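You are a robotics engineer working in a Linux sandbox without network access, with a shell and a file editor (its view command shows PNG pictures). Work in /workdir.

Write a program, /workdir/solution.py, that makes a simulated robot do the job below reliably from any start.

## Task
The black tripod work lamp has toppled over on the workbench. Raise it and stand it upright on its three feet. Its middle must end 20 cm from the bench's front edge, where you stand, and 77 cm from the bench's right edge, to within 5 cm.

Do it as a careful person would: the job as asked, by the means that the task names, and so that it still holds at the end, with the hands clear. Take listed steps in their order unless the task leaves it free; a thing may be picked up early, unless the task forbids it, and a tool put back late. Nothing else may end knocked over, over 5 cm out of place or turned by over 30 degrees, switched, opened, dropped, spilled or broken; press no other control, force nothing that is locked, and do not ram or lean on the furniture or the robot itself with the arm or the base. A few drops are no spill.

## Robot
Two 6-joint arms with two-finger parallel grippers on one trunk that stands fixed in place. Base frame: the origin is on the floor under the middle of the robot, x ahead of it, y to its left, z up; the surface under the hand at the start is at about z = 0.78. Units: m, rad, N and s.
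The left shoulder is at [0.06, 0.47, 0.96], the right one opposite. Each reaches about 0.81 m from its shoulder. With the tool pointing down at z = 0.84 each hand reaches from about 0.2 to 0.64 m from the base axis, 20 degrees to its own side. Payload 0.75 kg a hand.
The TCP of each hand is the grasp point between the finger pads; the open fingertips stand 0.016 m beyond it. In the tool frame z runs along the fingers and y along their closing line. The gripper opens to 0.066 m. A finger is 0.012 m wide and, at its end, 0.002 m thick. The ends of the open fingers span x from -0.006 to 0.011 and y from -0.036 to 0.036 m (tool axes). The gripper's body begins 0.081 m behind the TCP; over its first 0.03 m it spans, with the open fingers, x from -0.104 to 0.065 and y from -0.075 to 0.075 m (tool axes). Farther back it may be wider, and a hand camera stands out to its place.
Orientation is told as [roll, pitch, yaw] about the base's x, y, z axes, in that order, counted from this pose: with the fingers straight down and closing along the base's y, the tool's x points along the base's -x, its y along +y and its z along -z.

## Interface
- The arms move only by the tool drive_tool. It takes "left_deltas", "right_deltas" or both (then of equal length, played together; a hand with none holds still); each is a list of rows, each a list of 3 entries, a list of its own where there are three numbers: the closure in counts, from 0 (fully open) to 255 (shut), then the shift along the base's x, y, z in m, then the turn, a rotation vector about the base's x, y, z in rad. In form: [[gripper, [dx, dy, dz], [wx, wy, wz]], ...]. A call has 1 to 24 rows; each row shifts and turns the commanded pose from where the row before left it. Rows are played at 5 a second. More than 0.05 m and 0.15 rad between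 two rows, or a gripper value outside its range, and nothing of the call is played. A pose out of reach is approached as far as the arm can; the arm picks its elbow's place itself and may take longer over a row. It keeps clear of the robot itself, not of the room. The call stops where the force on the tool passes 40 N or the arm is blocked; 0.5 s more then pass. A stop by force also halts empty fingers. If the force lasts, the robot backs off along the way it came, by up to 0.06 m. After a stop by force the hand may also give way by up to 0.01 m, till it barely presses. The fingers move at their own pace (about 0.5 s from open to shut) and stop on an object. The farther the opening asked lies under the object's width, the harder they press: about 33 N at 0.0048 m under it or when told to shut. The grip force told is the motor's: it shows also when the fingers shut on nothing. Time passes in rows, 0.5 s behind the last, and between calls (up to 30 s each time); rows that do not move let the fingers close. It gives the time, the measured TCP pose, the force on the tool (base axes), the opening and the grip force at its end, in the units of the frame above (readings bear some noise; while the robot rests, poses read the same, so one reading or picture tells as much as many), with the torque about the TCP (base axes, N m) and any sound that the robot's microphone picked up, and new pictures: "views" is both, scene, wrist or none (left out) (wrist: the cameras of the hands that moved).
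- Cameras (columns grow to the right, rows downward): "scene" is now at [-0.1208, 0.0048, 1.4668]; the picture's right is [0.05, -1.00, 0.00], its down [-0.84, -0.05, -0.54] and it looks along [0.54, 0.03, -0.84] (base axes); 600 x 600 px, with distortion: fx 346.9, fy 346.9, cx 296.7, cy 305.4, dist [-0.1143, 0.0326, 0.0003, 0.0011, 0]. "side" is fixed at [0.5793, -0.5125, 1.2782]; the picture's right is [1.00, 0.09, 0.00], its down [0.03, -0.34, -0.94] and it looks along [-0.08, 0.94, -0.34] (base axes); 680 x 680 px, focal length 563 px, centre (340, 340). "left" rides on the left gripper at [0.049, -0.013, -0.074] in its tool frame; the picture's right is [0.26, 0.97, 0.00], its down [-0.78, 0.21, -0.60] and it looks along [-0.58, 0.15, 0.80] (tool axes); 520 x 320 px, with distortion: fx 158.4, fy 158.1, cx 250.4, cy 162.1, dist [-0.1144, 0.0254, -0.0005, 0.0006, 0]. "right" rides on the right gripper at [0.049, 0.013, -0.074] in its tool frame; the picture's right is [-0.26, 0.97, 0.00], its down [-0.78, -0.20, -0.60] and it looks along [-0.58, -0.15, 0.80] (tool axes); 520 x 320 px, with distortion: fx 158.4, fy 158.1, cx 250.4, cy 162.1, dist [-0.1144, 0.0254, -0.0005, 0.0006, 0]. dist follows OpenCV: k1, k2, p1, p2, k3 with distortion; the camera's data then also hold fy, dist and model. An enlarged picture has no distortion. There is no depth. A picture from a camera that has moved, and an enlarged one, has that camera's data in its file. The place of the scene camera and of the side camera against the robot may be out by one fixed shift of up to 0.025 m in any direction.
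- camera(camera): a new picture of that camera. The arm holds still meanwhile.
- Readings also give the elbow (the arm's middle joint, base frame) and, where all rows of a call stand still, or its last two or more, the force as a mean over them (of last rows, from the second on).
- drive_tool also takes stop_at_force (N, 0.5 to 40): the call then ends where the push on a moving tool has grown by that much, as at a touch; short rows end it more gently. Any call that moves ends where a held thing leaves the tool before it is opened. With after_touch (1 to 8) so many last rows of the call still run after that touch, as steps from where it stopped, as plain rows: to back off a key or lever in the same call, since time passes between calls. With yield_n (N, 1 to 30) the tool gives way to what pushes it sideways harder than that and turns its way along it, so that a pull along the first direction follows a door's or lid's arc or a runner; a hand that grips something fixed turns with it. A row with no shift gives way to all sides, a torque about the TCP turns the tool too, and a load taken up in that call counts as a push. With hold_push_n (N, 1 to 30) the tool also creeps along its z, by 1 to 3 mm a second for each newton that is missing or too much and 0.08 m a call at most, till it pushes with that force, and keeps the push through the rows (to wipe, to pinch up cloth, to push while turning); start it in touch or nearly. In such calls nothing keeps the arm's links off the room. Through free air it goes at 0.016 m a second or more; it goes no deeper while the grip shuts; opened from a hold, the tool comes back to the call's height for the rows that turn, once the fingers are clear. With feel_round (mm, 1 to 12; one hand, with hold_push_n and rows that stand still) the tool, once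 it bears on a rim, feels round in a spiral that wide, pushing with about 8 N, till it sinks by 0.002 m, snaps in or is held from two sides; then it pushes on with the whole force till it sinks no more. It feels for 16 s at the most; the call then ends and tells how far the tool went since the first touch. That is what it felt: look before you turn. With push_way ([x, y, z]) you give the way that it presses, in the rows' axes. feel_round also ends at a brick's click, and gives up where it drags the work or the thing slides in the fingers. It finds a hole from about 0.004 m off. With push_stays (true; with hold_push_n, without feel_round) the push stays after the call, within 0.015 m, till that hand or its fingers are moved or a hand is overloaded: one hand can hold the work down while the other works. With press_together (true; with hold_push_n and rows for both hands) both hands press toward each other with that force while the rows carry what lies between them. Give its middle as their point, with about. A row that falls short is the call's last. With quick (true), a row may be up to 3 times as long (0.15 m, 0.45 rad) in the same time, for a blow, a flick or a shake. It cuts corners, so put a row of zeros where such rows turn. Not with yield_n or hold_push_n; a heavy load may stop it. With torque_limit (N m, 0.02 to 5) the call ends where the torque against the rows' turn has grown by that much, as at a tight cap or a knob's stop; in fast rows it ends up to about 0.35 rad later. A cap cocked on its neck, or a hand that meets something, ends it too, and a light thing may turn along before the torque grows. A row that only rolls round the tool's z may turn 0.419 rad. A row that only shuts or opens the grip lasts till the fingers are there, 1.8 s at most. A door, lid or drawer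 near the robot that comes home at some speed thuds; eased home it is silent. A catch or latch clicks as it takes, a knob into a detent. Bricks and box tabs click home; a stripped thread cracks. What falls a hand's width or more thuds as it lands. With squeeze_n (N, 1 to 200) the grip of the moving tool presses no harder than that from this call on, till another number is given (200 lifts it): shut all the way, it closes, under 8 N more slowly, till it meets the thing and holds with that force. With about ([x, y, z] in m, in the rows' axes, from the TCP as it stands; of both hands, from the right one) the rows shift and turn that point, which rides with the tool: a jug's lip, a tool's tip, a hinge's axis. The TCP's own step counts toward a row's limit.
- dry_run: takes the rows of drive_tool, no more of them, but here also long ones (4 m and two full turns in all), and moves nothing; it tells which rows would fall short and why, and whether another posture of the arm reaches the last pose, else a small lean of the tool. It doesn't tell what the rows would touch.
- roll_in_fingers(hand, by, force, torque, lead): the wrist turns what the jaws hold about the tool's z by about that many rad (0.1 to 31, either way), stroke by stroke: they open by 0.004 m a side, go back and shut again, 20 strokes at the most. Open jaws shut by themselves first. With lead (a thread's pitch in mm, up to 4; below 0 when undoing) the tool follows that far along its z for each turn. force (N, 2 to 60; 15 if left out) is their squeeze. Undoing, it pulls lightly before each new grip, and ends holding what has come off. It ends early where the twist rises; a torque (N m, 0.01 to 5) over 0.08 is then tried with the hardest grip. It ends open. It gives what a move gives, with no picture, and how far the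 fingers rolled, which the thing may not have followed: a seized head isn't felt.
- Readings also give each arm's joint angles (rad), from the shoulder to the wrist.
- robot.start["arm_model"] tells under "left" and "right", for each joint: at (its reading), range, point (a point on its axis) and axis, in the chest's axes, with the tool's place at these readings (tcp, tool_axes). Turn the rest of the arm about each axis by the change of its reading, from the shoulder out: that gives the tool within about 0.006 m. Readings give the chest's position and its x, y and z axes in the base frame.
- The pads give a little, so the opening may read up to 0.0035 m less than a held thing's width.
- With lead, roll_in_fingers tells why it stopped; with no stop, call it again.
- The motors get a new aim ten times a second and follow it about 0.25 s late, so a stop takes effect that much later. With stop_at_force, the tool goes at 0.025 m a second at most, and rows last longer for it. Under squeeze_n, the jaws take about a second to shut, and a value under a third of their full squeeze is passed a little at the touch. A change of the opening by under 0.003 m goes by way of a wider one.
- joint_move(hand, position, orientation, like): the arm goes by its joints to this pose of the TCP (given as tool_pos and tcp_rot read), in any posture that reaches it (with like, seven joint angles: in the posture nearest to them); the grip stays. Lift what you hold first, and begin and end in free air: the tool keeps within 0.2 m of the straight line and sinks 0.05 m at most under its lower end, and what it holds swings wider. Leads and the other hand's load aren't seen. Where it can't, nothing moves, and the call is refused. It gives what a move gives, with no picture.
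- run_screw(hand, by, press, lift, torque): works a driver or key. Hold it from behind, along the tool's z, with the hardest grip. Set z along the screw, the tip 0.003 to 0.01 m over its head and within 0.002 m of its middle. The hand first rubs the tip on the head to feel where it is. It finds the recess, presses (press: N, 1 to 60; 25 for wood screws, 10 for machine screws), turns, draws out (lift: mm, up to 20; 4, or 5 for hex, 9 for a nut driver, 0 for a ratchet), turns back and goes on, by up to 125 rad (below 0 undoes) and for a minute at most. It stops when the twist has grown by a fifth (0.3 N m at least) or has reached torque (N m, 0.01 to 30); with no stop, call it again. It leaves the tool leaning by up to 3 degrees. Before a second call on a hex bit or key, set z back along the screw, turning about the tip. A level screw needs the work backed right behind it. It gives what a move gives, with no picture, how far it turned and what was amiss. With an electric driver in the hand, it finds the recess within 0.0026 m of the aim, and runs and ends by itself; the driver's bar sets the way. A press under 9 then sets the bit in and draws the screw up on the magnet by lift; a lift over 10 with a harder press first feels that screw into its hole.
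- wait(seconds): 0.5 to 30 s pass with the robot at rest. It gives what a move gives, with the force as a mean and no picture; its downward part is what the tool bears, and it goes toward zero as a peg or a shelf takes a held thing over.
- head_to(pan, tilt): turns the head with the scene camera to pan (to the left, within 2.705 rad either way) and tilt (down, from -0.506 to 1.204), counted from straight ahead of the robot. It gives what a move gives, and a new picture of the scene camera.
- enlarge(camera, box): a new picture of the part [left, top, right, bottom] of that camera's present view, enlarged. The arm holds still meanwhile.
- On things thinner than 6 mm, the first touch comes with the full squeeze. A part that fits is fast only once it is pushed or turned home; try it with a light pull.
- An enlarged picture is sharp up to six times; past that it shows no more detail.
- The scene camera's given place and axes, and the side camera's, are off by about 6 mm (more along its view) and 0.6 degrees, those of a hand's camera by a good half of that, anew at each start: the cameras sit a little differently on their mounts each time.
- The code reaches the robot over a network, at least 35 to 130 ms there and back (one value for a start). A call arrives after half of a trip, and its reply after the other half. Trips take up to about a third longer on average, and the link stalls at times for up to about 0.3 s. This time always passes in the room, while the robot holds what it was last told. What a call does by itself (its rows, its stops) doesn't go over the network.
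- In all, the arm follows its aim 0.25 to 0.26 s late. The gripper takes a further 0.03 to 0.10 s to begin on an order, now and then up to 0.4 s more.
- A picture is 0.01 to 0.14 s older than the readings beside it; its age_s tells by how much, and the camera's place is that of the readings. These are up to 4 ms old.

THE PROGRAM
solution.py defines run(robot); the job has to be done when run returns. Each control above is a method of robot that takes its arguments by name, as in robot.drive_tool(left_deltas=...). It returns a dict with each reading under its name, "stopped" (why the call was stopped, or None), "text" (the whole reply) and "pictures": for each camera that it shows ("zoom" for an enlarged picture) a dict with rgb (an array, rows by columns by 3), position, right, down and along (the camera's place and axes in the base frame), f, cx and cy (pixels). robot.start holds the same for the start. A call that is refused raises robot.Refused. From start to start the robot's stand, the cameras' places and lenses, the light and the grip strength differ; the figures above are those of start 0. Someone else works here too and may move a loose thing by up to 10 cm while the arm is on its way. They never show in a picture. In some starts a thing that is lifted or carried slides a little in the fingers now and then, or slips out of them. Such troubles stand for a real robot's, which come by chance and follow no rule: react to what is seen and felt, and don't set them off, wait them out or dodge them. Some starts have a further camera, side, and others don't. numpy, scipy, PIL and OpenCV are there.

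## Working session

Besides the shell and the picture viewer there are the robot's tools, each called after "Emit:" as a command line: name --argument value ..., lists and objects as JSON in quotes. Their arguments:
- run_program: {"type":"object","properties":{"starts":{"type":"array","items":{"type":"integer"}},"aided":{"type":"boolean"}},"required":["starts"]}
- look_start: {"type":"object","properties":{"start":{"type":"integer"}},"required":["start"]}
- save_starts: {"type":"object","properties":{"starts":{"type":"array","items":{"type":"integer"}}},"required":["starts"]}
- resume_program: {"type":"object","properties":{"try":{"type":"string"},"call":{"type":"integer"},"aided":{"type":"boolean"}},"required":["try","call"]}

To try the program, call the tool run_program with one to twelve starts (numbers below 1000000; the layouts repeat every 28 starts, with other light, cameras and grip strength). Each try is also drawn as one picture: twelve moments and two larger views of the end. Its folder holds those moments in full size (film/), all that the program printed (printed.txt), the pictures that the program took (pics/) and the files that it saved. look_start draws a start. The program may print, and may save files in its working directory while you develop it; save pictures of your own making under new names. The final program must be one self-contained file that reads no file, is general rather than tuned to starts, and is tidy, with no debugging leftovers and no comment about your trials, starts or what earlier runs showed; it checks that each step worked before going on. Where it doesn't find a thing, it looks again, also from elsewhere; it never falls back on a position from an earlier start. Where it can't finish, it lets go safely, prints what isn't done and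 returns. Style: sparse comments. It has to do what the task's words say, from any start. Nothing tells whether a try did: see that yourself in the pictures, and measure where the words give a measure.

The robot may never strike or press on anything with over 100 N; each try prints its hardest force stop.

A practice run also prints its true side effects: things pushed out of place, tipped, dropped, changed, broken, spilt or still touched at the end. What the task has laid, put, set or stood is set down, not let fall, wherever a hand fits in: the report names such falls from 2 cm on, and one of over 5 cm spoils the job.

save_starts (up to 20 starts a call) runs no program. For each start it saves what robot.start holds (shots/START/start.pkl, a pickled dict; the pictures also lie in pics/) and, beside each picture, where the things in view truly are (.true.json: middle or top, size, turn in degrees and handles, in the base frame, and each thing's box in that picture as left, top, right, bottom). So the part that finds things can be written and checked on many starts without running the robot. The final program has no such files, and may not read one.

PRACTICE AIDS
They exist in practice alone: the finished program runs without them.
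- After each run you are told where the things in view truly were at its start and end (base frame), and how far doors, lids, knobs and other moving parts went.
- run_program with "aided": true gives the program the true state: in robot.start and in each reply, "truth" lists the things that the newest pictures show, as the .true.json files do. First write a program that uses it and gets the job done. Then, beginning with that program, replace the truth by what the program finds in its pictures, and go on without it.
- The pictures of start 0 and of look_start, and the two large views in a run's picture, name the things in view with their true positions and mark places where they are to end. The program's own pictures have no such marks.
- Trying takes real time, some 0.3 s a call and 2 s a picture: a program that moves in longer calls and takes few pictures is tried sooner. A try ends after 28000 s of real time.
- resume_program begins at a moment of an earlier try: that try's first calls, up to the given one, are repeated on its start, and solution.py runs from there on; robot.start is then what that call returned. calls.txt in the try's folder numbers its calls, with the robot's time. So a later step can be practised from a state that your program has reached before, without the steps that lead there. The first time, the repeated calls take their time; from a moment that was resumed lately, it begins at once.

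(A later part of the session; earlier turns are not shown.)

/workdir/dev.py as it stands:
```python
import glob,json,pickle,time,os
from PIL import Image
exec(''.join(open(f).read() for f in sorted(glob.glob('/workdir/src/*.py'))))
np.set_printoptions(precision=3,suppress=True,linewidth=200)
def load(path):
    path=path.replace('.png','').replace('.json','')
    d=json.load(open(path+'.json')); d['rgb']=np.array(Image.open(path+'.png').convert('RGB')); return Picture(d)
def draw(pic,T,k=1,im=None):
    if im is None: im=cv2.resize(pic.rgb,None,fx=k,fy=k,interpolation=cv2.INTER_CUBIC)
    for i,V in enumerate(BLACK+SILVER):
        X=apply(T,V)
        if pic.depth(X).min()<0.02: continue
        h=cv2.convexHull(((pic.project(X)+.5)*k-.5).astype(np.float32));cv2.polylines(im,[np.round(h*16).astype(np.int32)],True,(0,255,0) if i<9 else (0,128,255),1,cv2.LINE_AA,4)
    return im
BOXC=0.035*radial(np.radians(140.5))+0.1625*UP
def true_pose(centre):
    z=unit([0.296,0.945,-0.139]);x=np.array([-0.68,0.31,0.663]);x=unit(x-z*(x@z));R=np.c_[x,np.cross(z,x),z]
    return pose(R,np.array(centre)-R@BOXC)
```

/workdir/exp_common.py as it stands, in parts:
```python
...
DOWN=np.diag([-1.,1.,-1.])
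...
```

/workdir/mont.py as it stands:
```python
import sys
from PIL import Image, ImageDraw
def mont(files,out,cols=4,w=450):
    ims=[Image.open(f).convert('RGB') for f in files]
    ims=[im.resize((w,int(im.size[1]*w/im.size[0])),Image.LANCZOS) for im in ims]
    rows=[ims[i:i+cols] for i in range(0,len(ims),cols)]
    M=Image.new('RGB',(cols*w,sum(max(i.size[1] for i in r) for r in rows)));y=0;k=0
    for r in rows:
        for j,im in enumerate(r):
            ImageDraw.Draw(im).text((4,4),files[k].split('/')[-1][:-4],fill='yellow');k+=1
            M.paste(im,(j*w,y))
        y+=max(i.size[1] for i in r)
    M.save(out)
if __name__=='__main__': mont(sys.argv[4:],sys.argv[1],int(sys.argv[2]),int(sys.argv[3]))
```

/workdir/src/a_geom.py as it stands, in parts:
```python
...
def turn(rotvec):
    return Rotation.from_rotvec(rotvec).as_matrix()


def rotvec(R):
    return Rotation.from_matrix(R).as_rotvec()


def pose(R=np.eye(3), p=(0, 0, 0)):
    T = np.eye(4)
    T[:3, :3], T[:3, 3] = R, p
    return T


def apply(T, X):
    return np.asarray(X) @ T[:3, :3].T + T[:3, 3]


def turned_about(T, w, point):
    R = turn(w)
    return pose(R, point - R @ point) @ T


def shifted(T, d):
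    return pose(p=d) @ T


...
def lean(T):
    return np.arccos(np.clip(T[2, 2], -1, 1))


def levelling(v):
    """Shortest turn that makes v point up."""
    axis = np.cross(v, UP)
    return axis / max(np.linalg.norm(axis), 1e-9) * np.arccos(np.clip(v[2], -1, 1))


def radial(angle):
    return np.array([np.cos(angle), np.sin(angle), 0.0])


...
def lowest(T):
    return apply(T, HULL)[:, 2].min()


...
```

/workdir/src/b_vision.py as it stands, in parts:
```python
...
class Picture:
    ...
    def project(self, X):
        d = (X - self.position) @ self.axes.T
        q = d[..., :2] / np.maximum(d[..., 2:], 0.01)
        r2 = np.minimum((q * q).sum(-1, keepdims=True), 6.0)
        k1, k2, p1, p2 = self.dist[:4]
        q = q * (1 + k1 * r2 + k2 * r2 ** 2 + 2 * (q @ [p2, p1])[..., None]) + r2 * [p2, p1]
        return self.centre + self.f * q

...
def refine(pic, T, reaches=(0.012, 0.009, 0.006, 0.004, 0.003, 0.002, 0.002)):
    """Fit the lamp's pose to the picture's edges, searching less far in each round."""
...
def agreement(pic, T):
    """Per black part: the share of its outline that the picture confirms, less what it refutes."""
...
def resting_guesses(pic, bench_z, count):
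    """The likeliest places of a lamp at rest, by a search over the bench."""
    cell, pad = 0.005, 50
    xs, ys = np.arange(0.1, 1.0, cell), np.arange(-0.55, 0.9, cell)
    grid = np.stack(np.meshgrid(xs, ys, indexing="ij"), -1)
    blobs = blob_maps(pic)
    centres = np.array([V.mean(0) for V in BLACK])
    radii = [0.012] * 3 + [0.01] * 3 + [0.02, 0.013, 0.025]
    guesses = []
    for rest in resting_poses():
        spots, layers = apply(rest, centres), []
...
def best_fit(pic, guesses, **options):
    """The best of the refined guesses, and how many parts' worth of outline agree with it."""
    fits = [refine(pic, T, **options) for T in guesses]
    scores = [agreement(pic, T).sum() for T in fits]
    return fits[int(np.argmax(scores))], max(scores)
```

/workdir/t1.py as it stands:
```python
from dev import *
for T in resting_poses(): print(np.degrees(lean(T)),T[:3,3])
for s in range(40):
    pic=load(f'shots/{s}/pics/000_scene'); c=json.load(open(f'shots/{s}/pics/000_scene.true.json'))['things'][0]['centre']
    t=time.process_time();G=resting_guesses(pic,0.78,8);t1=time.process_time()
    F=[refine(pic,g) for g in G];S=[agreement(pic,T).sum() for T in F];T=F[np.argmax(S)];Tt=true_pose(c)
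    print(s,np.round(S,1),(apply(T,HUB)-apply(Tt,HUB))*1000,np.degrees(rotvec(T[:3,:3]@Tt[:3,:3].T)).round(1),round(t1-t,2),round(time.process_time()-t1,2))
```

```bash
cd /workdir; sed -i 's/cell, pad = 0.005, 50/cell, pad = 0.005, 60/' src/b_vision.py; python3 t1.py
```

```text
0.0 [-0. -0. -0.]
98.5 [0.134 0.148 0.1  ]
97.25 [-0.196  0.042  0.1  ]
100.50000000000001 [ 0.061 -0.189  0.1  ]
0 [ 5.7  4.4  4.  -0.1 -0.  -0.6 -0.7 -0.6] [11.383 10.822 -5.544] [ 0.5  0.2 -0.4] 0.72 0.41
1 [ 5.4  3.3  3.3  1.8  2.   1.9 -0.2 -0.5] [  7.512 -12.57    1.384] [-0.1  0.  -0.1] 0.74 0.46
2 [4.3 5.4 3.9 2.2 1.8 1.9 1.6 1.7] [-16.38   -0.128  17.035] [ 0.6 -0.1  0.3] 0.84 0.5
3 [5.2 6.5 4.8 5.2 1.7 2.1 1.6 0.2] [-17.771   4.668  -2.962] [-0.   0.1  0.6] 1.14 0.65
4 [5.1 3.7 3.4 1.3 1.4 2.  0.  1.2] [-8.244 -4.312 15.978] [ 0.3 -0.2 -0.1] 1.28 0.71
5 [3.9 5.3 3.5 5.3 1.5 2.1 1.6 0.3] [-7.555 10.16   1.504] [0.2 0.4 0.3] 1.2 0.82
6 [ 2.8  5.1  3.   2.1  0.2  0.6  0.1 -0.9] [11.296 21.232  5.78 ] [ 0.4 -0.2  0.2] 1.25 0.66
7 [4.6 6.1 4.5 0.8 0.9 0.8 0.3 0.6] [14.912 -8.541  0.586] [-0.  -0.1 -0.5] 1.19 0.73
8 [3.6 5.1 3.2 0.7 0.8 1.5 1.4 0.2] [-8.094 10.552 10.407] [ 0.7 -0.2 -0.5] 1.27 0.61
9 [ 1.8  4.   1.8  1.6  0.8  1.1  1.3 -0.8] [19.679 11.446  9.505] [0.1 0.1 0.5] 1.23 0.64
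10 [5.4 6.  4.3 0.9 0.8 1.3 2.  2. ] [ 8.436  5.805 13.417] [ 0.1 -0.5  0.6] 1.05 0.65
11 [ 5.5  4.4  4.6  1.2  1.1  1.3  0.7 -1.4] [-7.418  8.209  4.283] [0.2 0.1 0. ] 1.14 0.61
12 [5.8 4.2 4.3 1.6 1.9 1.2 1.1 1.6] [ 4.014 -2.468 -4.421] [-0.6  0.4  0.2] 1.14 0.69
13 [ 4.6  3.4  3.3  1.9  1.6  2.2 -0.2 -0.1] [-7.682 -6.453  3.155] [-0.3 -0.4  0.1] 1.19 0.73
14 [4.2 5.7 4.1 0.5 0.9 1.4 1.1 0.6] [ -7.338 -13.137  25.197] [ 0.  -0.7 -0.4] 1.2 0.66
15 [ 4.   5.3  3.4  0.6  4.   0.8  0.8 -1.1] [ 1.76  14.549  9.972] [ 0.7 -0.3  0.3] 1.27 0.68
16 [ 4.8  3.1  3.1  1.8  1.7  1.6 -0.2  1.9] [ -7.489 -10.472  23.21 ] [ 0.5 -0.5 -0. ] 1.23 0.72
17 [ 5.5  4.5  4.1  0.9  0.9  0.9  0.6 -0.5] [-16.466   8.443  -5.635] [0.6 0.4 0.4] 1.26 0.71
18 [4.8 3.5 3.4 0.3 0.5 0.1 1.  0.4] [11.071 11.516  2.777] [-0.1 -0.5  0.1] 1.25 0.68
19 [ 4.5  5.8  4.3  2.3  1.8  1.2  0.9 -0.4] [ 3.385 -6.714 13.612] [ 0.3 -0.1  0.2] 1.27 0.7
20 [4.7 2.5 2.9 2.  2.3 2.3 0.2 1.9] [-5.184  5.481 15.214] [ 0.  -0.3  0.1] 1.26 0.76
21 [5.7 4.3 3.9 0.3 1.  0.8 1.2 1.2] [ 1.409 20.414  1.412] [ 0.6 -0.5  0.6] 1.31 0.63
22 [5.2 4.  3.6 2.  2.3 2.1 0.2 1.3] [ 7.653  1.219 17.896] [-0.1 -0.5  0.2] 1.21 0.65
23 [5.5 3.9 4.4 1.5 1.7 1.7 0.5 1.7] [ 9.334 16.069 20.726] [ 0.6 -0.6  0.2] 1.28 0.74
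24 [4.3 5.7 4.5 1.3 1.2 1.7 0.9 1.2] [11.668  7.946 11.22 ] [ 0.4  0.1 -0.1] 1.3 0.71
25 [4.  5.5 3.9 1.  1.5 1.9 0.9 1.4] [6.257 0.853 8.018] [0.2 0.2 0.2] 1.34 0.77
26 [3.9 5.3 3.4 2.4 1.6 1.8 1.6 1.7] [ 25.3   -18.399   2.551] [-0.6 -0.7 -0.8] 1.13 0.81
27 [3.8 5.1 3.4 0.9 1.2 1.1 0.2 0.8] [-11.491   7.957  11.616] [ 0.9 -0.3  0.5] 1.2 0.73
28 [ 4.9  3.1  3.1  2.1 -0.   1.9  0.1 -0.1] [-20.064   7.944   2.604] [0.  0.1 0.1] 1.3 0.73
29 [2.9 4.8 2.9 0.2 0.7 1.7 0.7 0.8] [11.248  8.834 15.944] [0.6 0.  0.3] 1.24 0.73
30 [ 4.   5.7  3.7 -1.7 -0.7 -1.4  0.3  0.8] [ 25.889 -19.372   6.799] [ 0.3 -0.8 -0.2] 1.26 0.75
31 [ 4.4  6.4  4.3  0.  -0.3 -0.1  0.  -0.5] [  6.4   -17.071   8.969] [ 0.5 -0.3  0. ] 1.24 0.71
32 [ 4.6  6.   4.1  0.9  1.1  1.1 -0.8  0.7] [-7.624 10.065 19.922] [ 0.5 -1.1  0. ] 1.18 0.73
33 [ 5.3  3.8  3.6  0.1  0.2  1.2 -0.1 -0.5] [-12.402  -4.253  -2.735] [0.  0.2 0.1] 1.22 0.71
34 [ 2.6  4.4  2.6 -0.5  0.2  0.6  0.6  1.9] [-9.987  3.376 18.011] [ 0.4 -0.4  0.4] 1.35 0.8
35 [5.3 3.9 3.4 2.1 2.  1.9 0.2 0.5] [-3.476  7.713  2.454] [-0.1  0.3  0.1] 1.25 0.75
36 [ 6.3  4.7  4.1  0.5  0.7  1.3  1.2 -0.1] [  4.492 -12.786  -4.127] [-0.2  0.4  0.2] 1.41 0.75
37 [ 3.8  5.3  3.5  0.3  1.4 -0.5  0.9  1.3] [-7.513 14.245 22.322] [ 0.8 -0.3  0.1] 1.21 0.7
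38 [ 5.8  4.6  4.1  1.9  1.6  0.7 -2.   1.4] [-7.206  7.632 13.057] [ 0.3 -0.5  0.3] 1.16 0.71
39 [4.2 5.5 3.7 0.9 1.2 1.  0.8 5.5] [9.159 7.4   1.451] [ 0.3  0.1 -0.3] 1.26 0.75
```

```bash
cd /workdir; cat > src/d_arm.py <<'E'
# ---------------------------------------------------------------- the arms

class Kinematics:
    """Waist, shoulder, elbow and a spherical wrist; angles as in the readings, less the fixed one."""
    MOVING = [0, 1, 3, 4, 5, 6]

    def __init__(self, model, chest):
        point = np.array(model["point"]) + chest
        self.shoulder = point[1]
        self.upper = np.linalg.norm(point[3] - point[1])
        self.fore = np.linalg.norm(point[5] - point[3])
        self.hand = np.linalg.norm(np.array(model["tcp"]) + chest - point[5])
        self.sign = np.sign(model["axis"][0][2])
        heading = radial(self.sign * model["at"][0])
        self.bend = np.arctan2((point[3] - point[1]) @ heading, (point[3] - point[1])[2]) - model["at"][1]
        self.low, self.high = np.array(model["range"])[self.MOVING].T

    def forward(self, q):
        """The tool's pose and the elbow's place."""
        waist = turn(self.sign * q[0] * UP)
        elbow = self.shoulder + waist @ turn([0, q[1] + self.bend, 0]) @ (self.upper * UP)
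        fore = waist @ turn([0, q[1] + q[2], 0])
        R = fore @ Rotation.from_euler("ZYZ", [self.sign * q[3], q[4], self.sign * q[5]]).as_matrix()
        return pose(R, elbow + self.fore * fore[:, 2] + self.hand * R[:, 2]), elbow

    def inverse(self, tools):
        """Joint angles along a path of poses, elbow up and wrist bent forward; None if out of reach."""
        tools = np.asarray(tools)
        w = tools[:, :3, 3] - self.hand * tools[:, :3, 2] - self.shoulder
        d = np.linalg.norm(w, axis=1)
        if d.max() > self.upper + self.fore - 0.008 or np.hypot(w[:, 0], w[:, 1]).min() < 0.08:
            return None
        heading, slope = np.arctan2(w[:, 1], w[:, 0]), np.arccos(w[:, 2] / d)
        upper = slope - np.arccos((self.upper ** 2 + d * d - self.fore ** 2) / (2 * self.upper * d))
        fore = slope + np.arccos((self.fore ** 2 + d * d - self.upper ** 2) / (2 * self.fore * d))
        M = Rotation.from_euler("ZY", np.c_[heading, fore]).as_matrix().transpose(0, 2, 1) @ tools[:, :3, :3]
        q = np.c_[self.sign * heading, upper - self.bend, fore - upper + self.bend,
                  self.sign * np.arctan2(M[:, 1, 2], M[:, 0, 2]), np.arccos(np.clip(M[:, 2, 2], -1, 1)),
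                  self.sign * np.arctan2(M[:, 2, 1], -M[:, 2, 0])]
        return np.unwrap(q, axis=0)

    def margin(self, q):
        """Radians left to the nearest joint limit or to a straight wrist."""
        return min((q - self.low).min(), (self.high - q).min(), q[..., 4].min() - 0.2)


class Arm:
    def __init__(self, robot, hand):
        self.robot, self.hand, self.grip, self.reading = robot, hand, 0, robot.start
        self.model = Kinematics(robot.start["arm_model"][hand], np.array(robot.start["chest position"]))

    def read(self, name):
        return np.array(self.reading[f"{self.hand}_{name}"])

    @property
    def tool(self):
        return pose(Rotation.from_euler("xyz", self.read("tcp_rot")).as_matrix() @ DOWN, self.read("tool_pos"))

    @property
    def joints(self):
        return self.read("joint angles")[Kinematics.MOVING]

    def play(self, rows, **options):
        """Returns why the rows were stopped, or None."""
        for i in range(0, len(rows), 24):
            self.reading = self.robot.drive_tool(**{f"{self.hand}_deltas": rows[i:i + 24]}, **options)
            self.log()
            if self.reading["stopped"]:
                return self.reading["stopped"]
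        return None

    def follow(self, tools, step=0.03, angle=0.1, **options):
        rows, last = [], self.tool
        for T in tools:
            d, w = T[:3, 3] - last[:3, 3], rotvec(T[:3, :3] @ last[:3, :3].T)
            n = max(int(np.ceil(max(np.linalg.norm(d) / step, np.linalg.norm(w) / angle))), 1)
            rows += [[self.grip, (d / n).tolist(), (w / n).tolist()]] * n
            last = T
        self.aim = last
        return self.play(rows, **options)

    def set_grip(self, grip, **options):
        self.grip = grip
        self.aim = self.tool
        return self.play([[grip, [0, 0, 0], [0, 0, 0]]] * 4, **options)

    def swing(self, q):
        """The tool's poses on a straight way in joint space from here to q."""
        here = self.joints
        count = max(int(np.abs(q - here).max() / 0.09), 1)
        return [self.model.forward(here + (q - here) * (i + 1) / count)[0] for i in range(count)]

    def log(self):
        T = self.tool
        print("t", self.reading["time"], self.hand, T[:3, 3].round(3), "err", ((T - self.aim)[:3, 3] * 1000).round(1),
              np.degrees(rotvec(T[:3, :3] @ self.aim[:3, :3].T)).round(1), "F", self.read("force"), "M", self.read("wrist_torque"),
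              "w", self.read("grip_width"), self.read("finger_force"), "q", self.joints.round(2), self.reading["stopped"] or "")


E
cat > t2.py <<'E'
from dev import *
class R: start=pickle.load(open('shots/0/start.pkl','rb'))
for h in ['left','right']:
    a=Arm(R,h);print(a.model.__dict__);print(a.joints,a.model.inverse([a.tool]),a.model.forward(a.joints)[0]-a.tool,a.model.forward(a.joints)[1],a.read('elbow'))
m=Arm(R,'left').model
print(m.forward(np.array([0.045, 0.161, 2.185, 1.408, 0.298, -3.054]))[0])
def raising(L,goal,yaw,n=12,clear=0.04):
    w=levelling(L[:3,2]);out=[]
    for s in np.linspace(0,1,n+1):
        T=pose(turn(s*yaw*UP)@turn(s*w)@L[:3,:3],[*((1-s)*L[:2,3]+s*goal),0]);T[2,3]=0.78+clear-lowest(T);out.append(T)
    return out
for c,goal in [([0.575,0.244,0.856],[0.44,0.17]),([0.525,0.194,0.856],[0.39,0.12])]:
  L=true_pose(c);goal=np.array(goal)
  for flip in (1,-1):
    print('flip',flip,'   yaw',np.arange(-180,61,15))
    for phi in range(-45,61,15):
        z=-radial(np.radians(48-phi));x=flip*UP;G=pose(np.c_[x,np.cross(z,x),z],0.255*UP)
        row=[]
        for yaw in np.arange(-180,61,15):
            P=[T@G for T in raising(L,goal,np.radians(yaw))];back=pose(p=[0,0,-0.12])
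            q=m.inverse([L@G@back,L@G]+P+[P[-1]@back])
            row.append(-9 if q is None else m.margin(q))
        print('%4d'%phi,(L@G)[:3,2].round(2),' '.join('%5.2f'%r if r>0 else '    .' for r in row))
E
python3 t2.py
```

```text
{'shoulder': array([0.06, 0.47, 0.96]), 'upper': np.float64(0.3058611940080008), 'fore': np.float64(0.3000058166102784), 'hand': np.float64(0.19980980956899988), 'sign': np.float64(-1.0), 'bend': np.float64(0.1960832740012274), 'low': array([-3.054, -1.815,  0.035, -3.054, -1.833, -3.054]), 'high': array([3.054, 1.222, 3.107, 3.054, 2.199, 3.054])}
[ 0.644 -0.147  1.545 -0.002  1.754  0.642] [[ 0.644 -0.148  1.545 -0.001  1.754  0.642]] [[ 0.    -0.    -0.     0.   ]
 [-0.    -0.     0.001  0.   ]
 [ 0.     0.001  0.    -0.   ]
 [ 0.     0.     0.     0.   ]] [0.072 0.461 1.265] [0.071 0.462 1.268]
{'shoulder': array([ 0.06, -0.47,  0.96]), 'upper': np.float64(0.3058377674519614), 'fore': np.float64(0.3000458964891871), 'hand': np.float64(0.19972055477591683), 'sign': np.float64(1.0), 'bend': np.float64(0.19574611829349375), 'low': array([-3.054, -1.815,  0.035, -3.054, -1.833, -3.054]), 'high': array([3.054, 1.222, 3.107, 3.054, 2.199, 3.054])}
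[1.107 0.641 0.658 0.002 1.857 1.105] [[1.106 0.637 0.664 0.001 1.854 1.106]] [[ 0.    -0.003 -0.001 -0.001]
 [-0.003 -0.    -0.     0.001]
 [ 0.001 -0.     0.    -0.   ]
 [ 0.     0.     0.     0.   ]] [ 0.162 -0.267  1.165] [ 0.162 -0.266  1.163]
[[ 0.299  0.712  0.636  0.508]
 [ 0.941 -0.111 -0.319  0.392]
 [-0.156  0.694 -0.703  0.896]
 [ 0.     0.     0.     1.   ]]
flip 1    yaw [-180 -165 -150 -135 -120 -105  -90  -75  -60  -45  -30  -15    0   15   30   45   60]
 -45 [-0.7   0.12 -0.7 ]     .     .     .     .     .     .     .     .     .     .     .     .     .     .     .     .     .
 -30 [-0.51  0.03 -0.86]     .     .     .     .     .     .     .     .     .     .     .     .     .     .     .     .     .
 -15 [-0.29 -0.05 -0.96]     .     .     .     .     .     .     .     .     .     .     .     .     .     .     .     .     .
   0 [-0.04 -0.13 -0.99]     .     .     .     .     .     .     .     .     .  0.38  0.17     .     .     .     .     .     .
  15 [ 0.21 -0.21 -0.96]     .     .     .     .     .     .  0.19  0.48  0.64  0.59  0.38  0.17     .     .     .     .     .
  30 [ 0.44 -0.26 -0.86]     .     .     .     .     .     .     .  0.14  0.24  0.24  0.24  0.24  0.17     .     .     .     .
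  45 [ 0.64 -0.31 -0.7 ]     .     .     .     .     .     .     .     .     .     .     .     .     .     .     .     .     .
  60 [ 0.81 -0.33 -0.5 ]     .     .     .  0.08  0.11  0.11  0.08  0.05     .     .     .     .     .     .     .     .     .
flip -1    yaw [-180 -165 -150 -135 -120 -105  -90  -75  -60  -45  -30  -15    0   15   30   45   60]
 -45 [-0.7   0.12 -0.7 ]     .     .     .     .     .     .     .     .     .     .     .     .     .     .     .     .     .
 -30 [-0.51  0.03 -0.86]     .     .     .     .     .     .     .     .     .     .     .     .     .     .     .     .     .
 -15 [-0.29 -0.05 -0.96]     .     .     .     .     .     .     .     .     .     .     .     .     .     .     .     .     .
   0 [-0.04 -0.13 -0.99]     .     .     .     .     .     .     .     .     .  0.38  0.17     .     .     .     .     .     .
  15 [ 0.21 -0.21 -0.96]     .     .     .     .     .     .  0.13  0.48  0.64  0.59  0.38  0.17     .     .     .     .     .
  30 [ 0.44 -0.26 -0.86]     .     .     .  0.24  0.17     .     .  0.13  0.24  0.24  0.24  0.24  0.17     .     .     .     .
  45 [ 0.64 -0.31 -0.7 ]     .     .     .     .     .     .     .     .     .     .     .     .     .     .     .     .     .
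  60 [ 0.81 -0.33 -0.5 ]     .     .     .  0.13  0.12  0.11  0.08  0.05     .     .     .     .     .     .     .     .     .
flip 1    yaw [-180 -165 -150 -135 -120 -105  -90  -75  -60  -45  -30  -15    0   15   30   45   60]
 -45 [-0.7   0.12 -0.7 ]     .     .     .     .     .     .     .     .     .     .     .     .     .     .     .     .     .
 -30 [-0.51  0.03 -0.86]     .     .     .     .     .     .     .     .     .     .     .     .     .     .     .     .     .
 -15 [-0.29 -0.05 -0.96]     .     .     .     .     .     .     .     .     .     .     .     .     .     .     .     .     .
   0 [-0.04 -0.13 -0.99]     .     .     .     .     .     .     .     .  0.47  0.26  0.05     .     .     .     .     .     .
  15 [ 0.21 -0.21 -0.96]     .     .     .     .     .     .  0.39  0.53  0.53  0.47  0.26  0.05     .     .     .     .     .
  30 [ 0.44 -0.26 -0.86]     .     .     .     .     .     .     .  0.13  0.13  0.13  0.13  0.13  0.05     .     .     .     .
  45 [ 0.64 -0.31 -0.7 ]     .     .     .     .     .     .     .     .     .     .     .     .     .     .     .     .     .
  60 [ 0.81 -0.33 -0.5 ]     .     .     .     .     .     .     .     .     .     .     .     .     .     .     .     .     .
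flip -1    yaw [-180 -165 -150 -135 -120 -105  -90  -75  -60  -45  -30  -15    0   15   30   45   60]
 -45 [-0.7   0.12 -0.7 ]     .     .     .     .     .     .     .     .     .     .     .     .     .     .     .     .     .
 -30 [-0.51  0.03 -0.86]     .     .     .     .     .     .     .     .     .     .     .     .     .     .     .     .     .
 -15 [-0.29 -0.05 -0.96]     .     .     .     .     .     .     .     .     .     .     .     .     .     .     .     .     .
   0 [-0.04 -0.13 -0.99]     .     .     .     .     .     .     .     .  0.47  0.26  0.05     .     .     .     .     .     .
  15 [ 0.21 -0.21 -0.96]     .     .     .     .     .     .  0.39  0.53  0.53  0.47  0.26  0.05     .     .     .     .     .
  30 [ 0.44 -0.26 -0.86]     .  0.13  0.13  0.13  0.02     .     .  0.13  0.13  0.13  0.13  0.13  0.05     .     .     .     .
  45 [ 0.64 -0.31 -0.7 ]     .     .     .     .     .     .     .     .     .     .     .     .     .     .     .     .     .
  60 [ 0.81 -0.33 -0.5 ]     .     .     .     .     .     .     .     .     .     .     .     .     .     .     .     .     .
```

```bash
cd /workdir; cat > exp1.py <<'E'
np.set_printoptions(precision=3,suppress=True,linewidth=200)
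def zoom(robot,full,X,name='scene'):
    uv=full.project(X);lo,hi=uv.min(0),uv.max(0);c=(lo+hi)/2;h=(hi-lo).max()/2+12
    c=np.clip(c,h,[full.width-h,full.height-h])
    return Picture(robot.enlarge(camera=name,box=[int(v) for v in np.r_[c-h,c+h]])['pictures']['zoom'])
def raising(L,goal,yaw,n=12,clear=0.04):
    w=levelling(L[:3,2]);out=[]
    for s in np.linspace(0,1,n+1):
        T=pose(turn(s*yaw*UP)@turn(s*w)@L[:3,:3],[*((1-s)*L[:2,3]+s*goal),0]);T[2,3]=0.78+clear-lowest(T);out.append(T)
    return out
def tr(r):
    return [(t['centre'],t.get('tilt'),t.get('yaw'),t.get('now')) for t in r.get('truth',[]) if 'lamp' in t['name'] and 'switch' not in t['name']]
def run(robot):
    Rr,A=Arm(robot,'right'),Arm(robot,'left')
    edge=[t for t in robot.start['truth'] if 'edge' in t['name']][0]['top'];goal=np.array([edge[0]+0.06,edge[1]-0.08])
    Rr.follow([pose(DOWN,[0.33,-0.45,1.15])]);A.follow([pose(DOWN,[0.33,0.56,1.15])])
    full=Picture(robot.head_to(pan=0.0,tilt=0.85)['pictures']['scene'])
    zoom(robot,full,np.array([[0.24,-0.6,0.78],[0.7,-0.6,0.78],[0.24,-0.2,0.78]]))
    zoom(robot,full,np.array([[0.2,-0.1,0.78],[0.3,0.4,0.78]]))
    S,sc=best_fit(full,resting_guesses(full,0.78,8))
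    z=zoom(robot,full,apply(S,HULL));S=refine(z,S);print('scene',agreement(z,S).round(1),apply(S,HUB),lowest(S))
    L=shifted(S,[0,0,0.78-lowest(S)])
    zt=-radial(np.radians(48-15));G=pose(np.c_[UP,np.cross(zt,UP),zt],0.255*UP)
    A.follow(A.swing(A.model.inverse([L@G@pose(p=[0,0,-0.2])])[0]))
    for back in [0.13,0.06,0.0,0.0]:
        A.follow([L@G@pose(p=[0,0,-back])],step=0.02,views='wrist')
        w=Picture(A.reading['pictures']['left'])
        gs=[shifted(L,L[:3,:3]@G[:3,:3]@[i,j,0]) for i in(-0.02,0,0.02) for j in(-0.02,0,0.02)] if back>0.1 else [L]
        L2,sc=best_fit(w,gs);print('wrist',agreement(w,L2).round(1),'moved',(apply(L2,0.255*UP)-apply(L,0.255*UP))*1000,np.degrees(rotvec(L2[:3,:3]@L[:3,:3].T)),tr(A.reading));L=L2
        print('  tcp in lamp',apply(np.linalg.inv(L),A.tool[:3,3]))
    A.set_grip(255,views='both');print(tr(A.reading))
    Gi=np.linalg.inv(np.linalg.inv(L)@A.tool)
    z=zoom(robot,full,apply(S,HULL));S=refine(z,S);print('scene',agreement(z,S).round(1),apply(S,HUB),lowest(S))
    off=apply(S,0.255*UP)-apply(L,0.255*UP);print('off',off)
    P=raising(L,goal,np.radians(-30))
    def check():
        E=shifted(A.tool@Gi,off);z=zoom(robot,full,apply(E,HULL))
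        gs=[turned_about(E,a*A.tool[:3,1],apply(E,0.255*UP)) for a in np.arange(-0.6,0.61,0.1)]
        T,sc=best_fit(z,gs);print('  held',agreement(z,T).round(1),'slip mm',A.tool[:3,:3].T@(apply(T,0.255*UP)-apply(E,0.255*UP))*1000,'deg',np.degrees(A.tool[:3,:3].T@rotvec(T[:3,:3]@E[:3,:3].T)),'low',round(lowest(T)-lowest(S),3),'lean',np.degrees(lean(T)).round(1),tr(A.reading))
    for part in [P[:1],P[1:4],P[4:7],P[7:10],P[10:]]:
        A.follow([T@np.linalg.inv(Gi) for T in part],step=0.015,angle=0.07,views='both');check();robot.camera(camera='side')
    A.follow([shifted(A.tool,[0,0,-0.04])],step=0.008,views='both');check();robot.camera(camera='side')
    A.set_grip(0,views='both');check()
    A.follow([A.tool@pose(p=[0,0,-0.1])],step=0.015,views='both');print(tr(A.reading))
    A.follow([shifted(A.tool,[0,0,0.2])],views='both')
    A.follow(A.swing(A.model.inverse([pose(DOWN,[0.3,0.6,1.25])])[0]),views='both');print(tr(A.reading));robot.camera(camera='side')
E
cat src/*.py exp1.py > solution.py
```

```text
(no output)
```

Emit:
run_program --starts '[0]' --aided true

```text
start 0: the program ran to its end; ended at 61 s after 39 calls; force stops 0; side effects: none; picture: runs/005_start0/film.png
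truly, at the start (base frame, m): tripod work lamp middle [0.575, 0.244, 0.856], turned 1.0 degrees; bench front edge top [0.38, 0.25, 0.78], turned -90.0 degrees; box of nitrile gloves middle [0.38, -0.23, 0.813], turned -90.0 degrees; brown cordless drill middle [0.636, -0.136, 0.916], turned 25.0 degrees; yellow direction slider middle [0.659, -0.126, 0.951], slid to 0.0 (shut -0.005, open 0.005); drill trigger middle [0.673, -0.12, 0.934], slid to -0.0 (shut 0.0, open 0.008); drill clutch ring middle [0.702, -0.106, 0.978], turned to 60.0 degrees (shut 0.0, open 120.0); work lamp head middle [0.602, 0.446, 0.83], turned to -0.0 degrees (shut 0.0, open 50.0)
truly, at the end (base frame, m): tripod work lamp middle [0.526, 0.189, 0.943], turned -113.0 degrees; bench front edge top [0.38, 0.25, 0.78], turned -90.0 degrees; yellow lamp switch middle [0.501, 0.22, 1.182], turned to -12.0 degrees (shut -12.0, open 12.0); work lamp head middle [0.501, 0.217, 1.145], turned to 5.4 degrees (shut 0.0, open 50.0); box of nitrile gloves middle [0.38, -0.23, 0.813], turned -90.0 degrees
truly, parts that move: yellow direction slider slides from -5 (shut) to 5 (open) mm: 0 at the start, 0 to 0 on the way, 0 at the end; drill trigger slides from 0 (shut) to 8 (open) mm: -0 at the start, -0 to -0 on the way, -0 at the end; drill clutch ring turns from 0 (shut) to 120 (open) degrees: 60 at the start, 60 to 60 on the way, 60 at the end; work lamp head turns from 0 (shut) to 50 (open) degrees: -0 at the start, -0 to 5.4 on the way, 5.4 at the end; worn bristle barrel turns from 0 (shut) to 360 (open) degrees: -0 at the start, -0 to -0 on the way, -0 at the end; white height cam turns from 0 (shut) to 180 (open) degrees: 0 at the start, 0 to 0 on the way, 0 at the end; east vacuum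 wheel turns from 0 (shut) to 360 (open) degrees: 0 at the start, 0 to 0 on the way, 0 at the end; drill chuck turns from 0 (shut) to 360 (open) degrees: 0 at the start, 0 to 0 on the way, 0 at the end
 1.95 ] deg [ 2.026 15.107 -0.171] low 0.019 lean 32.9 [([0.577, 0.23, 0.989], 33, -96.0, None), ([0.601, 0.344, 1.158], None, None, 0.2)]
t 38.4 left [0.521 0.227 1.098] err [ 0.5 -4.   5. ] [-0.3 -0.3 -2. ] F [ 18.  -17.8  -6.1] M [-0.17  0.06 -0.31] w 0.0144 33.0 q [ 0.84  0.34  1.38 -1.19  1.33 -1.38] 
  held [0.8 0.7 0.7 1.  0.1 0.7 0.  0.1 0.5] slip mm [-6.262 -2.058  3.182] deg [ 2.383 14.905  0.159] low 0.04 lean 10.1 [([0.541, 0.195, 1.004], 10, -107.0, None), ([0.525, 0.251, 1.201], None, None, 0.2)]
t 42.0 left [0.438 0.177 1.094] err [-3.9  6.4 20.5] [-1.4 -0.8 -1. ] F [ 4.7 -6.  -3.8] M [-0.19  0.39 -0.23] w 0.0144 33.0 q [ 1.09  0.34  1.67 -1.58  1.54 -1.1 ] 
  held [ 0.8  0.2  0.5  0.   0.   0.1 -0.   0.   0.1] slip mm [-8.093 -3.788  3.095] deg [ 2.605 14.485  0.801] low 0.021 lean 14.5 [([0.484, 0.169, 1.003], 15, -113.0, None), ([0.412, 0.174, 1.195], None, None, 0.2)]
t 45.2 left [0.439 0.182 1.073] err [ 0.3  5.6 18.8] [-0.6 -2.3  0.3] F [4.4 0.1 7.8] M [-0.06  0.35 -0.21] w 0.0144 32.7 q [ 1.08  0.38  1.72 -1.61  1.56 -0.98] 
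  held [0.9 0.1 0.  0.  0.1 0.1 0.  0.3 0.1] slip mm [-4.35  -3.89  -3.616] deg [-1.091 13.832 -0.457] low 0.003 lean 16.2 [([0.484, 0.174, 0.982], 14, -112.0, None), ([0.412, 0.182, 1.175], None, None, 0.2)]
t 48.4 left [0.437 0.18  1.068] err [-1.9 -2.8 -5.2] [ 0.3  0.2 -0.3] F [ 1.8 -0.8  4.2] M [-0.01  0.13  0.04] w 0.0657 0.1 q [ 1.09  0.39  1.72 -1.61  1.56 -0.98] 
  held [ 0.9  0.3  0.1  0.   0.   0.1  0.1 -0.4  0.1] slip mm [-26.118  -5.204  30.573] deg [-2.071 10.296 -1.56 ] low -0.016 lean 13.0 [([0.526, 0.189, 0.943], 0, -113.0, None), ([0.501, 0.217, 1.145], None, None, 5.4)]
t 51.8 left [0.346 0.137 1.064] err [-0.3  0.9 -1.4] [ 0.5 -0.2 -0.4] F [-2.5 16.2  0.2] M [-0.06  0.05 -0.35] w 0.0657 0.0 q [ 1.32  0.41  1.7  -1.5   1.76 -0.98] 
[([0.526, 0.189, 0.943], 0, -113.0, None), ([0.501, 0.217, 1.145], None, None, 5.4)]
t 53.8 left [0.348 0.125 1.247] err [  1.8 -12.4 -16.2] [2.  0.8 0.2] F [-0.9  1.5 -7.1] M [-0.11  0.12  0.33] w 0.0657 0.1 q [ 1.32  0.3   1.24 -1.62  1.77 -1.6 ] 
t 59.2 left [0.412 0.505 1.216] err [111.8 -95.2 -33.7] [ 30.9  16.8 -47.4] F [ 5.8 -1.5 -2.4] M [ 0.09 -0.14 -0.11] w 0.0657 0.0 q [ 0.21  0.13  0.98 -0.67  2.1  -0.97] 
t 61.4 left [0.369 0.568 1.228] err [ 68.9 -31.7 -22.3] [ 15.3  10.1 -24.3] F [10.7  1.2  4.2] M [ 0.07 -0.11 -0.05] w 0.0657 0.1 q [-0.12  0.08  0.92 -0.38  2.19 -0.76] 
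[([0.526, 0.189, 0.943], 0, -113.0, None), ([0.501, 0.217, 1.145], None, None, 5.4)]
```

```bash
cd /workdir; cut -c1-260 runs/005_start0/printed.txt | head -36; python3 mont.py v/a.png 4 420 $(ls runs/005_start0/pics/*side.png | tail -7) $(ls runs/005_start0/pics/*left.png | sed -n '5,9p')
```

```text
t 4.0 right [ 0.333 -0.449  1.151] err [3.3 0.9 1.3] [ 0.8  1.1 -0. ] F [ 1.1  1.7 -7.8] M [-0.07 -0.35 -0.06] w 0.066 0.0 q [ 0.07 -0.23  1.51  0.02  1.88  0.07] 
t 6.5 left [0.328 0.559 1.15 ] err [-2.  -1.4 -0.2] [-0.7 -0.2 -0.1] F [-11.5  -4.5 -12.3] M [ 0.18 -0.28  0.04] w 0.0661 0.0 q [-0.33 -0.22  1.5   0.01  1.86 -0.33] 
scene [1.  0.8 0.9 0.4 0.5 1.  1.  0.4 0.6] [0.566 0.304 0.849] 0.7740928904542966
t 15.3 left [0.498 0.455 1.072] err [-43.8  61.4  31.7] [-1.4  7.5 25.7] F [-17.5   0.4  -8.1] M [0.06 0.33 0.01] w 0.0661 0.1 q [-0.03  0.17  1.33  0.14  1.5  -1.43] 
t 17.5 left [0.539 0.398 1.037] err [-2.4  5.1 -2.6] [-0.2  1.3  0.4] F [-18.2   2.1  -5.1] M [ 0.05  0.34 -0.04] w 0.0661 0.1 q [ 0.07  0.29  1.28  0.19  1.37 -1.8 ] 
t 18.8 left [0.559 0.379 0.978] err [ 3.2 -0.9  5.4] [-0.3 -0.7 -0.3] F [3.4 0.4 6.2] M [-0.01  0.33 -0.03] w 0.0661 0.0 q [ 0.11  0.37  1.37  0.19  1.17 -1.81] 
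wrist [0.3 0.6 0.  0.5 0.3 0.1 1.  0.5 0.8] moved [-16.096  -6.89   -7.307] [ 1.723 -0.428 -0.249] [([0.575, 0.244, 0.856], 98, 1.0, None), ([0.602, 0.446, 0.83], None, None, -0.0)]
  tcp in lamp [0.106 0.092 0.269]
t 21.1 left [0.554 0.357 0.898] err [ 0.3 -0.4 -0.6] [-0.2 -0.2 -0.1] F [1.  1.1 4.7] M [-0.01  0.31 -0.05] w 0.0661 0.1 q [ 0.17  0.44  1.53  0.16  0.94 -1.78] 
wrist [ 0.   0.6  0.  -0.  -0.1  0.2  1.   0.7  0. ] moved [-0.599 -4.182  0.859] [ 0.033 -0.095 -0.369] [([0.575, 0.244, 0.856], 98, 1.0, None), ([0.602, 0.446, 0.83], None, None, -0.0)]
  tcp in lamp [0.05  0.032 0.259]
t 22.4 left [0.561 0.345 0.839] err [-4.   1.4 -2.9] [0.2 0.6 0.1] F [-11.2   2.5   2.4] M [ 0.14  0.31 -0.11] w 0.0661 0.2 q [ 0.2   0.56  1.53  0.16  0.82 -1.77] 
wrist [0.  0.1 0.  0.  0.1 0.2 0.7 0.8 0. ] moved [-0.154 -2.449  1.236] [-0.165 -0.109 -0.232] [([0.575, 0.244, 0.856], 98, 1.0, None), ([0.602, 0.446, 0.83], None, None, -0.0)]
  tcp in lamp [ 0.001 -0.006  0.258]
t 23.3 left [0.565 0.341 0.841] err [-0.2  0.5 -1.8] [ 0.2  0.1 -0. ] F [-18.1   4.4   0.1] M [ 0.   -0.31  0.01] w 0.0661 0.1 q [ 0.2   0.57  1.52  0.17  0.82 -1.78] 
wrist [ 0.   0.3  0.   0.   0.  -0.   0.7  0.9  0. ] moved [0.227 0.365 0.73 ] [ 0.011 -0.007 -0.015] [([0.575, 0.244, 0.856], 98, 1.0, None), ([0.602, 0.446, 0.83], None, None, -0.0)]
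  tcp in lamp [-0.001 -0.002  0.255]
t 25.4 left [0.566 0.34  0.842] err [ 1.2 -1.7  0.8] [-0.3 -0.1  0.3] F [-3.8  1.3  5.1] M [-0.27  0.09  0.1 ] w 0.0142 32.6 q [ 0.2   0.57  1.51  0.18  0.82 -1.78] 
[([0.572, 0.245, 0.856], 98, 2.0, None), ([0.598, 0.447, 0.83], None, None, -0.0)]
scene [1.  0.8 0.9 0.4 0.5 1.  1.  0.5 0.5] [0.563 0.305 0.849] 0.77406166022848
off [ 0.014  0.014 -0.002]
t 26.9 left [0.558 0.342 0.858] err [ -7.7   2.3 -35.5] [ 1.1  3.6 -0.7] F [ -0.3  -0.5 -16.1] M [ 0.13 -0.38  0.11] w 0.0144 33.0 q [ 0.2   0.56  1.46  0.15  0.95 -1.76] 
  held [1.  0.8 1.  0.4 0.6 1.  0.9 0.6 0.5] slip mm [-0.814  0.471 -0.102] deg [-3.843  2.309 -1.132] low -0.0 lean 93.8 [([0.565, 0.246, 0.867], 94, -7.0, None), ([0.591, 0.449, 0.854], None, None, 0.0)]
t 31.1 left [0.591 0.33  0.989] err [10.3 -4.3 -4.9] [-0.8  0.8 -1.3] F [  0.8  -1.  -15.1] M [-0.15 -0.09  0.05] w 0.0144 32.7 q [ 0.35  0.48  1.18 -0.27  1.2  -1.67] 
  held [0.9 0.8 0.9 0.3 0.7 1.  0.  0.  0.3] slip mm [-3.578 -0.343 -0.085] deg [ 1.397 12.76  -0.463] low 0.0 lean 60.6 [([0.59, 0.245, 0.945], 61, -73.0, None), ([0.626, 0.421, 1.044], None, None, 0.1)]
t 34.9 left [0.574 0.289 1.068] err [ 6.2 -3.9  3.5] [ 0.7  0.2 -2.4] F [15.7 -8.5 -8.9] M [ 0.06 -0.14 -0.16] w 0.0144 33.1 q [ 0.58  0.41  1.16 -0.73  1.29 -1.61] 
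  held [ 0.9  0.5  1.   0.6 -0.2  1.   0.2  0.   0.6] slip mm [-4.558 -0.167  1.95 ] deg [ 2.026 15.107 -0.171] low 0.019 lean 32.9 [([0.577, 0.23, 0.989], 33, -96.0, None), ([0.601, 0.344, 1.158], None, None, 0.2)]
t 38.4 left [0.521 0.227 1.098] err [ 0.5 -4.   5. ] [-0.3 -0.3 -2. ] F [ 18.  -17.8  -6.1] M [-0.17  0.06 -0.31] w 0.0144 33.0 q [ 0.84  0.34  1.38 -1.19  1.33 -1.38] 
  held [0.8 0.7 0.7 1.  0.1 0.7 0.  0.1 0.5] slip mm [-6.262 -2.058  3.182] deg [ 2.383 14.905  0.159] low 0.04 lean 10.1 [([0.541, 0.195, 1.004], 10, -107.0, None), ([0.525, 0.251, 1.201], None, None, 0.2)]
t 42.0 left [0.438 0.177 1.094] err [-3.9  6.4 20.5] [-1.4 -0.8 -1. ] F [ 4.7 -6.  -3.8] M [-0.19  0.39 -0.23] w 0.0144 33.0 q [ 1.09  0.34  1.67 -1.58  1.54 -1.1 ] 
  held [ 0.8  0.2  0.5  0.   0.   0.1 -0.   0.   0.1] slip mm [-8.093 -3.788  3.095] deg [ 2.605 14.485  0.801] low 0.021 lean 14.5 [([0.484, 0.169, 1.003], 15, -113.0, None), ([0.412, 0.174, 1.195], None, None, 0.2)]
t 45.2 left [0.439 0.182 1.073] err [ 0.3  5.6 18.8] [-0.6 -2.3  0.3] F [4.4 0.1 7.8] M [-0.06  0.35 -0.21] w 0.0144 32.7 q [ 1.08  0.38  1.72 -1.61  1.56 -0.98] 
  held [0.9 0.1 0.  0.  0.1 0.1 0.  0.3 0.1] slip mm [-4.35  -3.89  -3.616] deg [-1.091 13.832 -0.457] low 0.003 lean 16.2 [([0.484, 0.174, 0.982], 14, -112.0, None), ([0.412, 0.182, 1.175], None, None, 0.2)]
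t 48.4 left [0.437 0.18  1.068] err [-1.9 -2.8 -5.2] [ 0.3  0.2 -0.3] F [ 1.8 -0.8  4.2] M [-0.01  0.13  0.04] w 0.0657 0.1 q [ 1.09  0.39  1.72 -1.61  1.56 -0.98] 
  held [ 0.9  0.3  0.1  0.   0.   0.1  0.1 -0.4  0.1] slip mm [-26.118  -5.204  30.573] deg [-2.071 10.296 -1.56 ] low -0.016 lean 13.0 [([0.526, 0.189, 0.943], 0, -113.0, None), ([0.501, 0.217, 1.145], None, None, 5.4)]
t 51.8 left [0.346 0.137 1.064] err [-0.3  0.9 -1.4] [ 0.5 -0.2 -0.4] F [-2.5 16.2  0.2] M [-0.06  0.05 -0.35] w 0.0657 0.0 q [ 1.32  0.41  1.7  -1.5   1.76 -0.98] 
```

View /workdir/v/a.png

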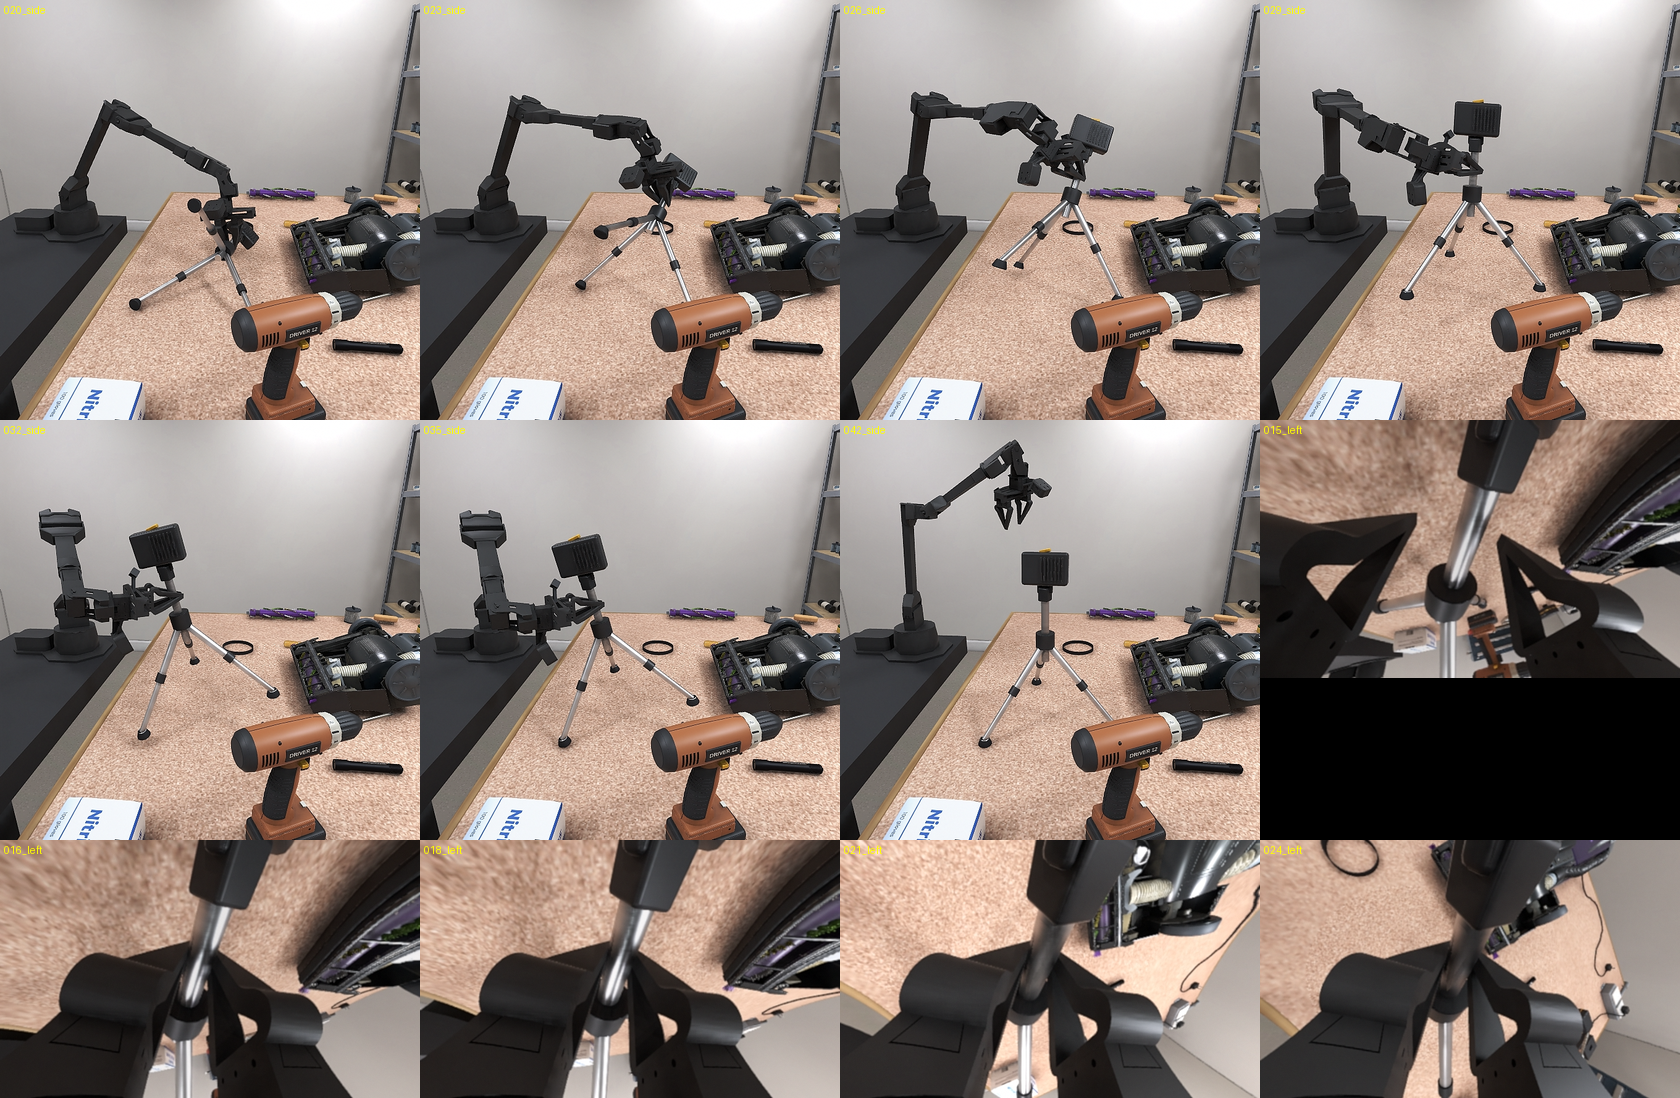

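```bash
cd /workdir; python3 - <<'E'
s=open('exp1.py').read()
s=s.replace("0.255*UP","ZG*UP").replace("np.c_[UP,np.cross(zt,UP),zt]","np.c_[-UP,np.cross(zt,-UP),zt]").replace("def run(robot):","ZG=0.204\ndef run(robot):")
s=s.replace("""    for part in [P[:1],P[1:4],P[4:7],P[7:10],P[10:]]:
        A.follow([T@np.linalg.inv(Gi) for T in part],step=0.015,angle=0.07,views='both');check();robot.camera(camera='side')
    A.follow([shifted(A.tool,[0,0,-0.04])],step=0.008,views='both');check();robot.camera(camera='side')
""","""    robot.camera(camera='side')
    for part in [P[:1],P[:1],P[:1],P[1:4],P[4:7],P[7:10],P[10:],P[-1:]]:
        A.follow([T@np.linalg.inv(Gi) for T in part],step=0.015,angle=0.07,views='both');check()
    robot.camera(camera='side')
    for i in range(7):
        A.follow([shifted(A.tool,[0,0,-0.012])],step=0.006,views='both');check()
    robot.camera(camera='side')
""")
open('exp1.py','w').write(s)
E
cat src/*.py exp1.py > solution.py
```

```text
(no output)
```

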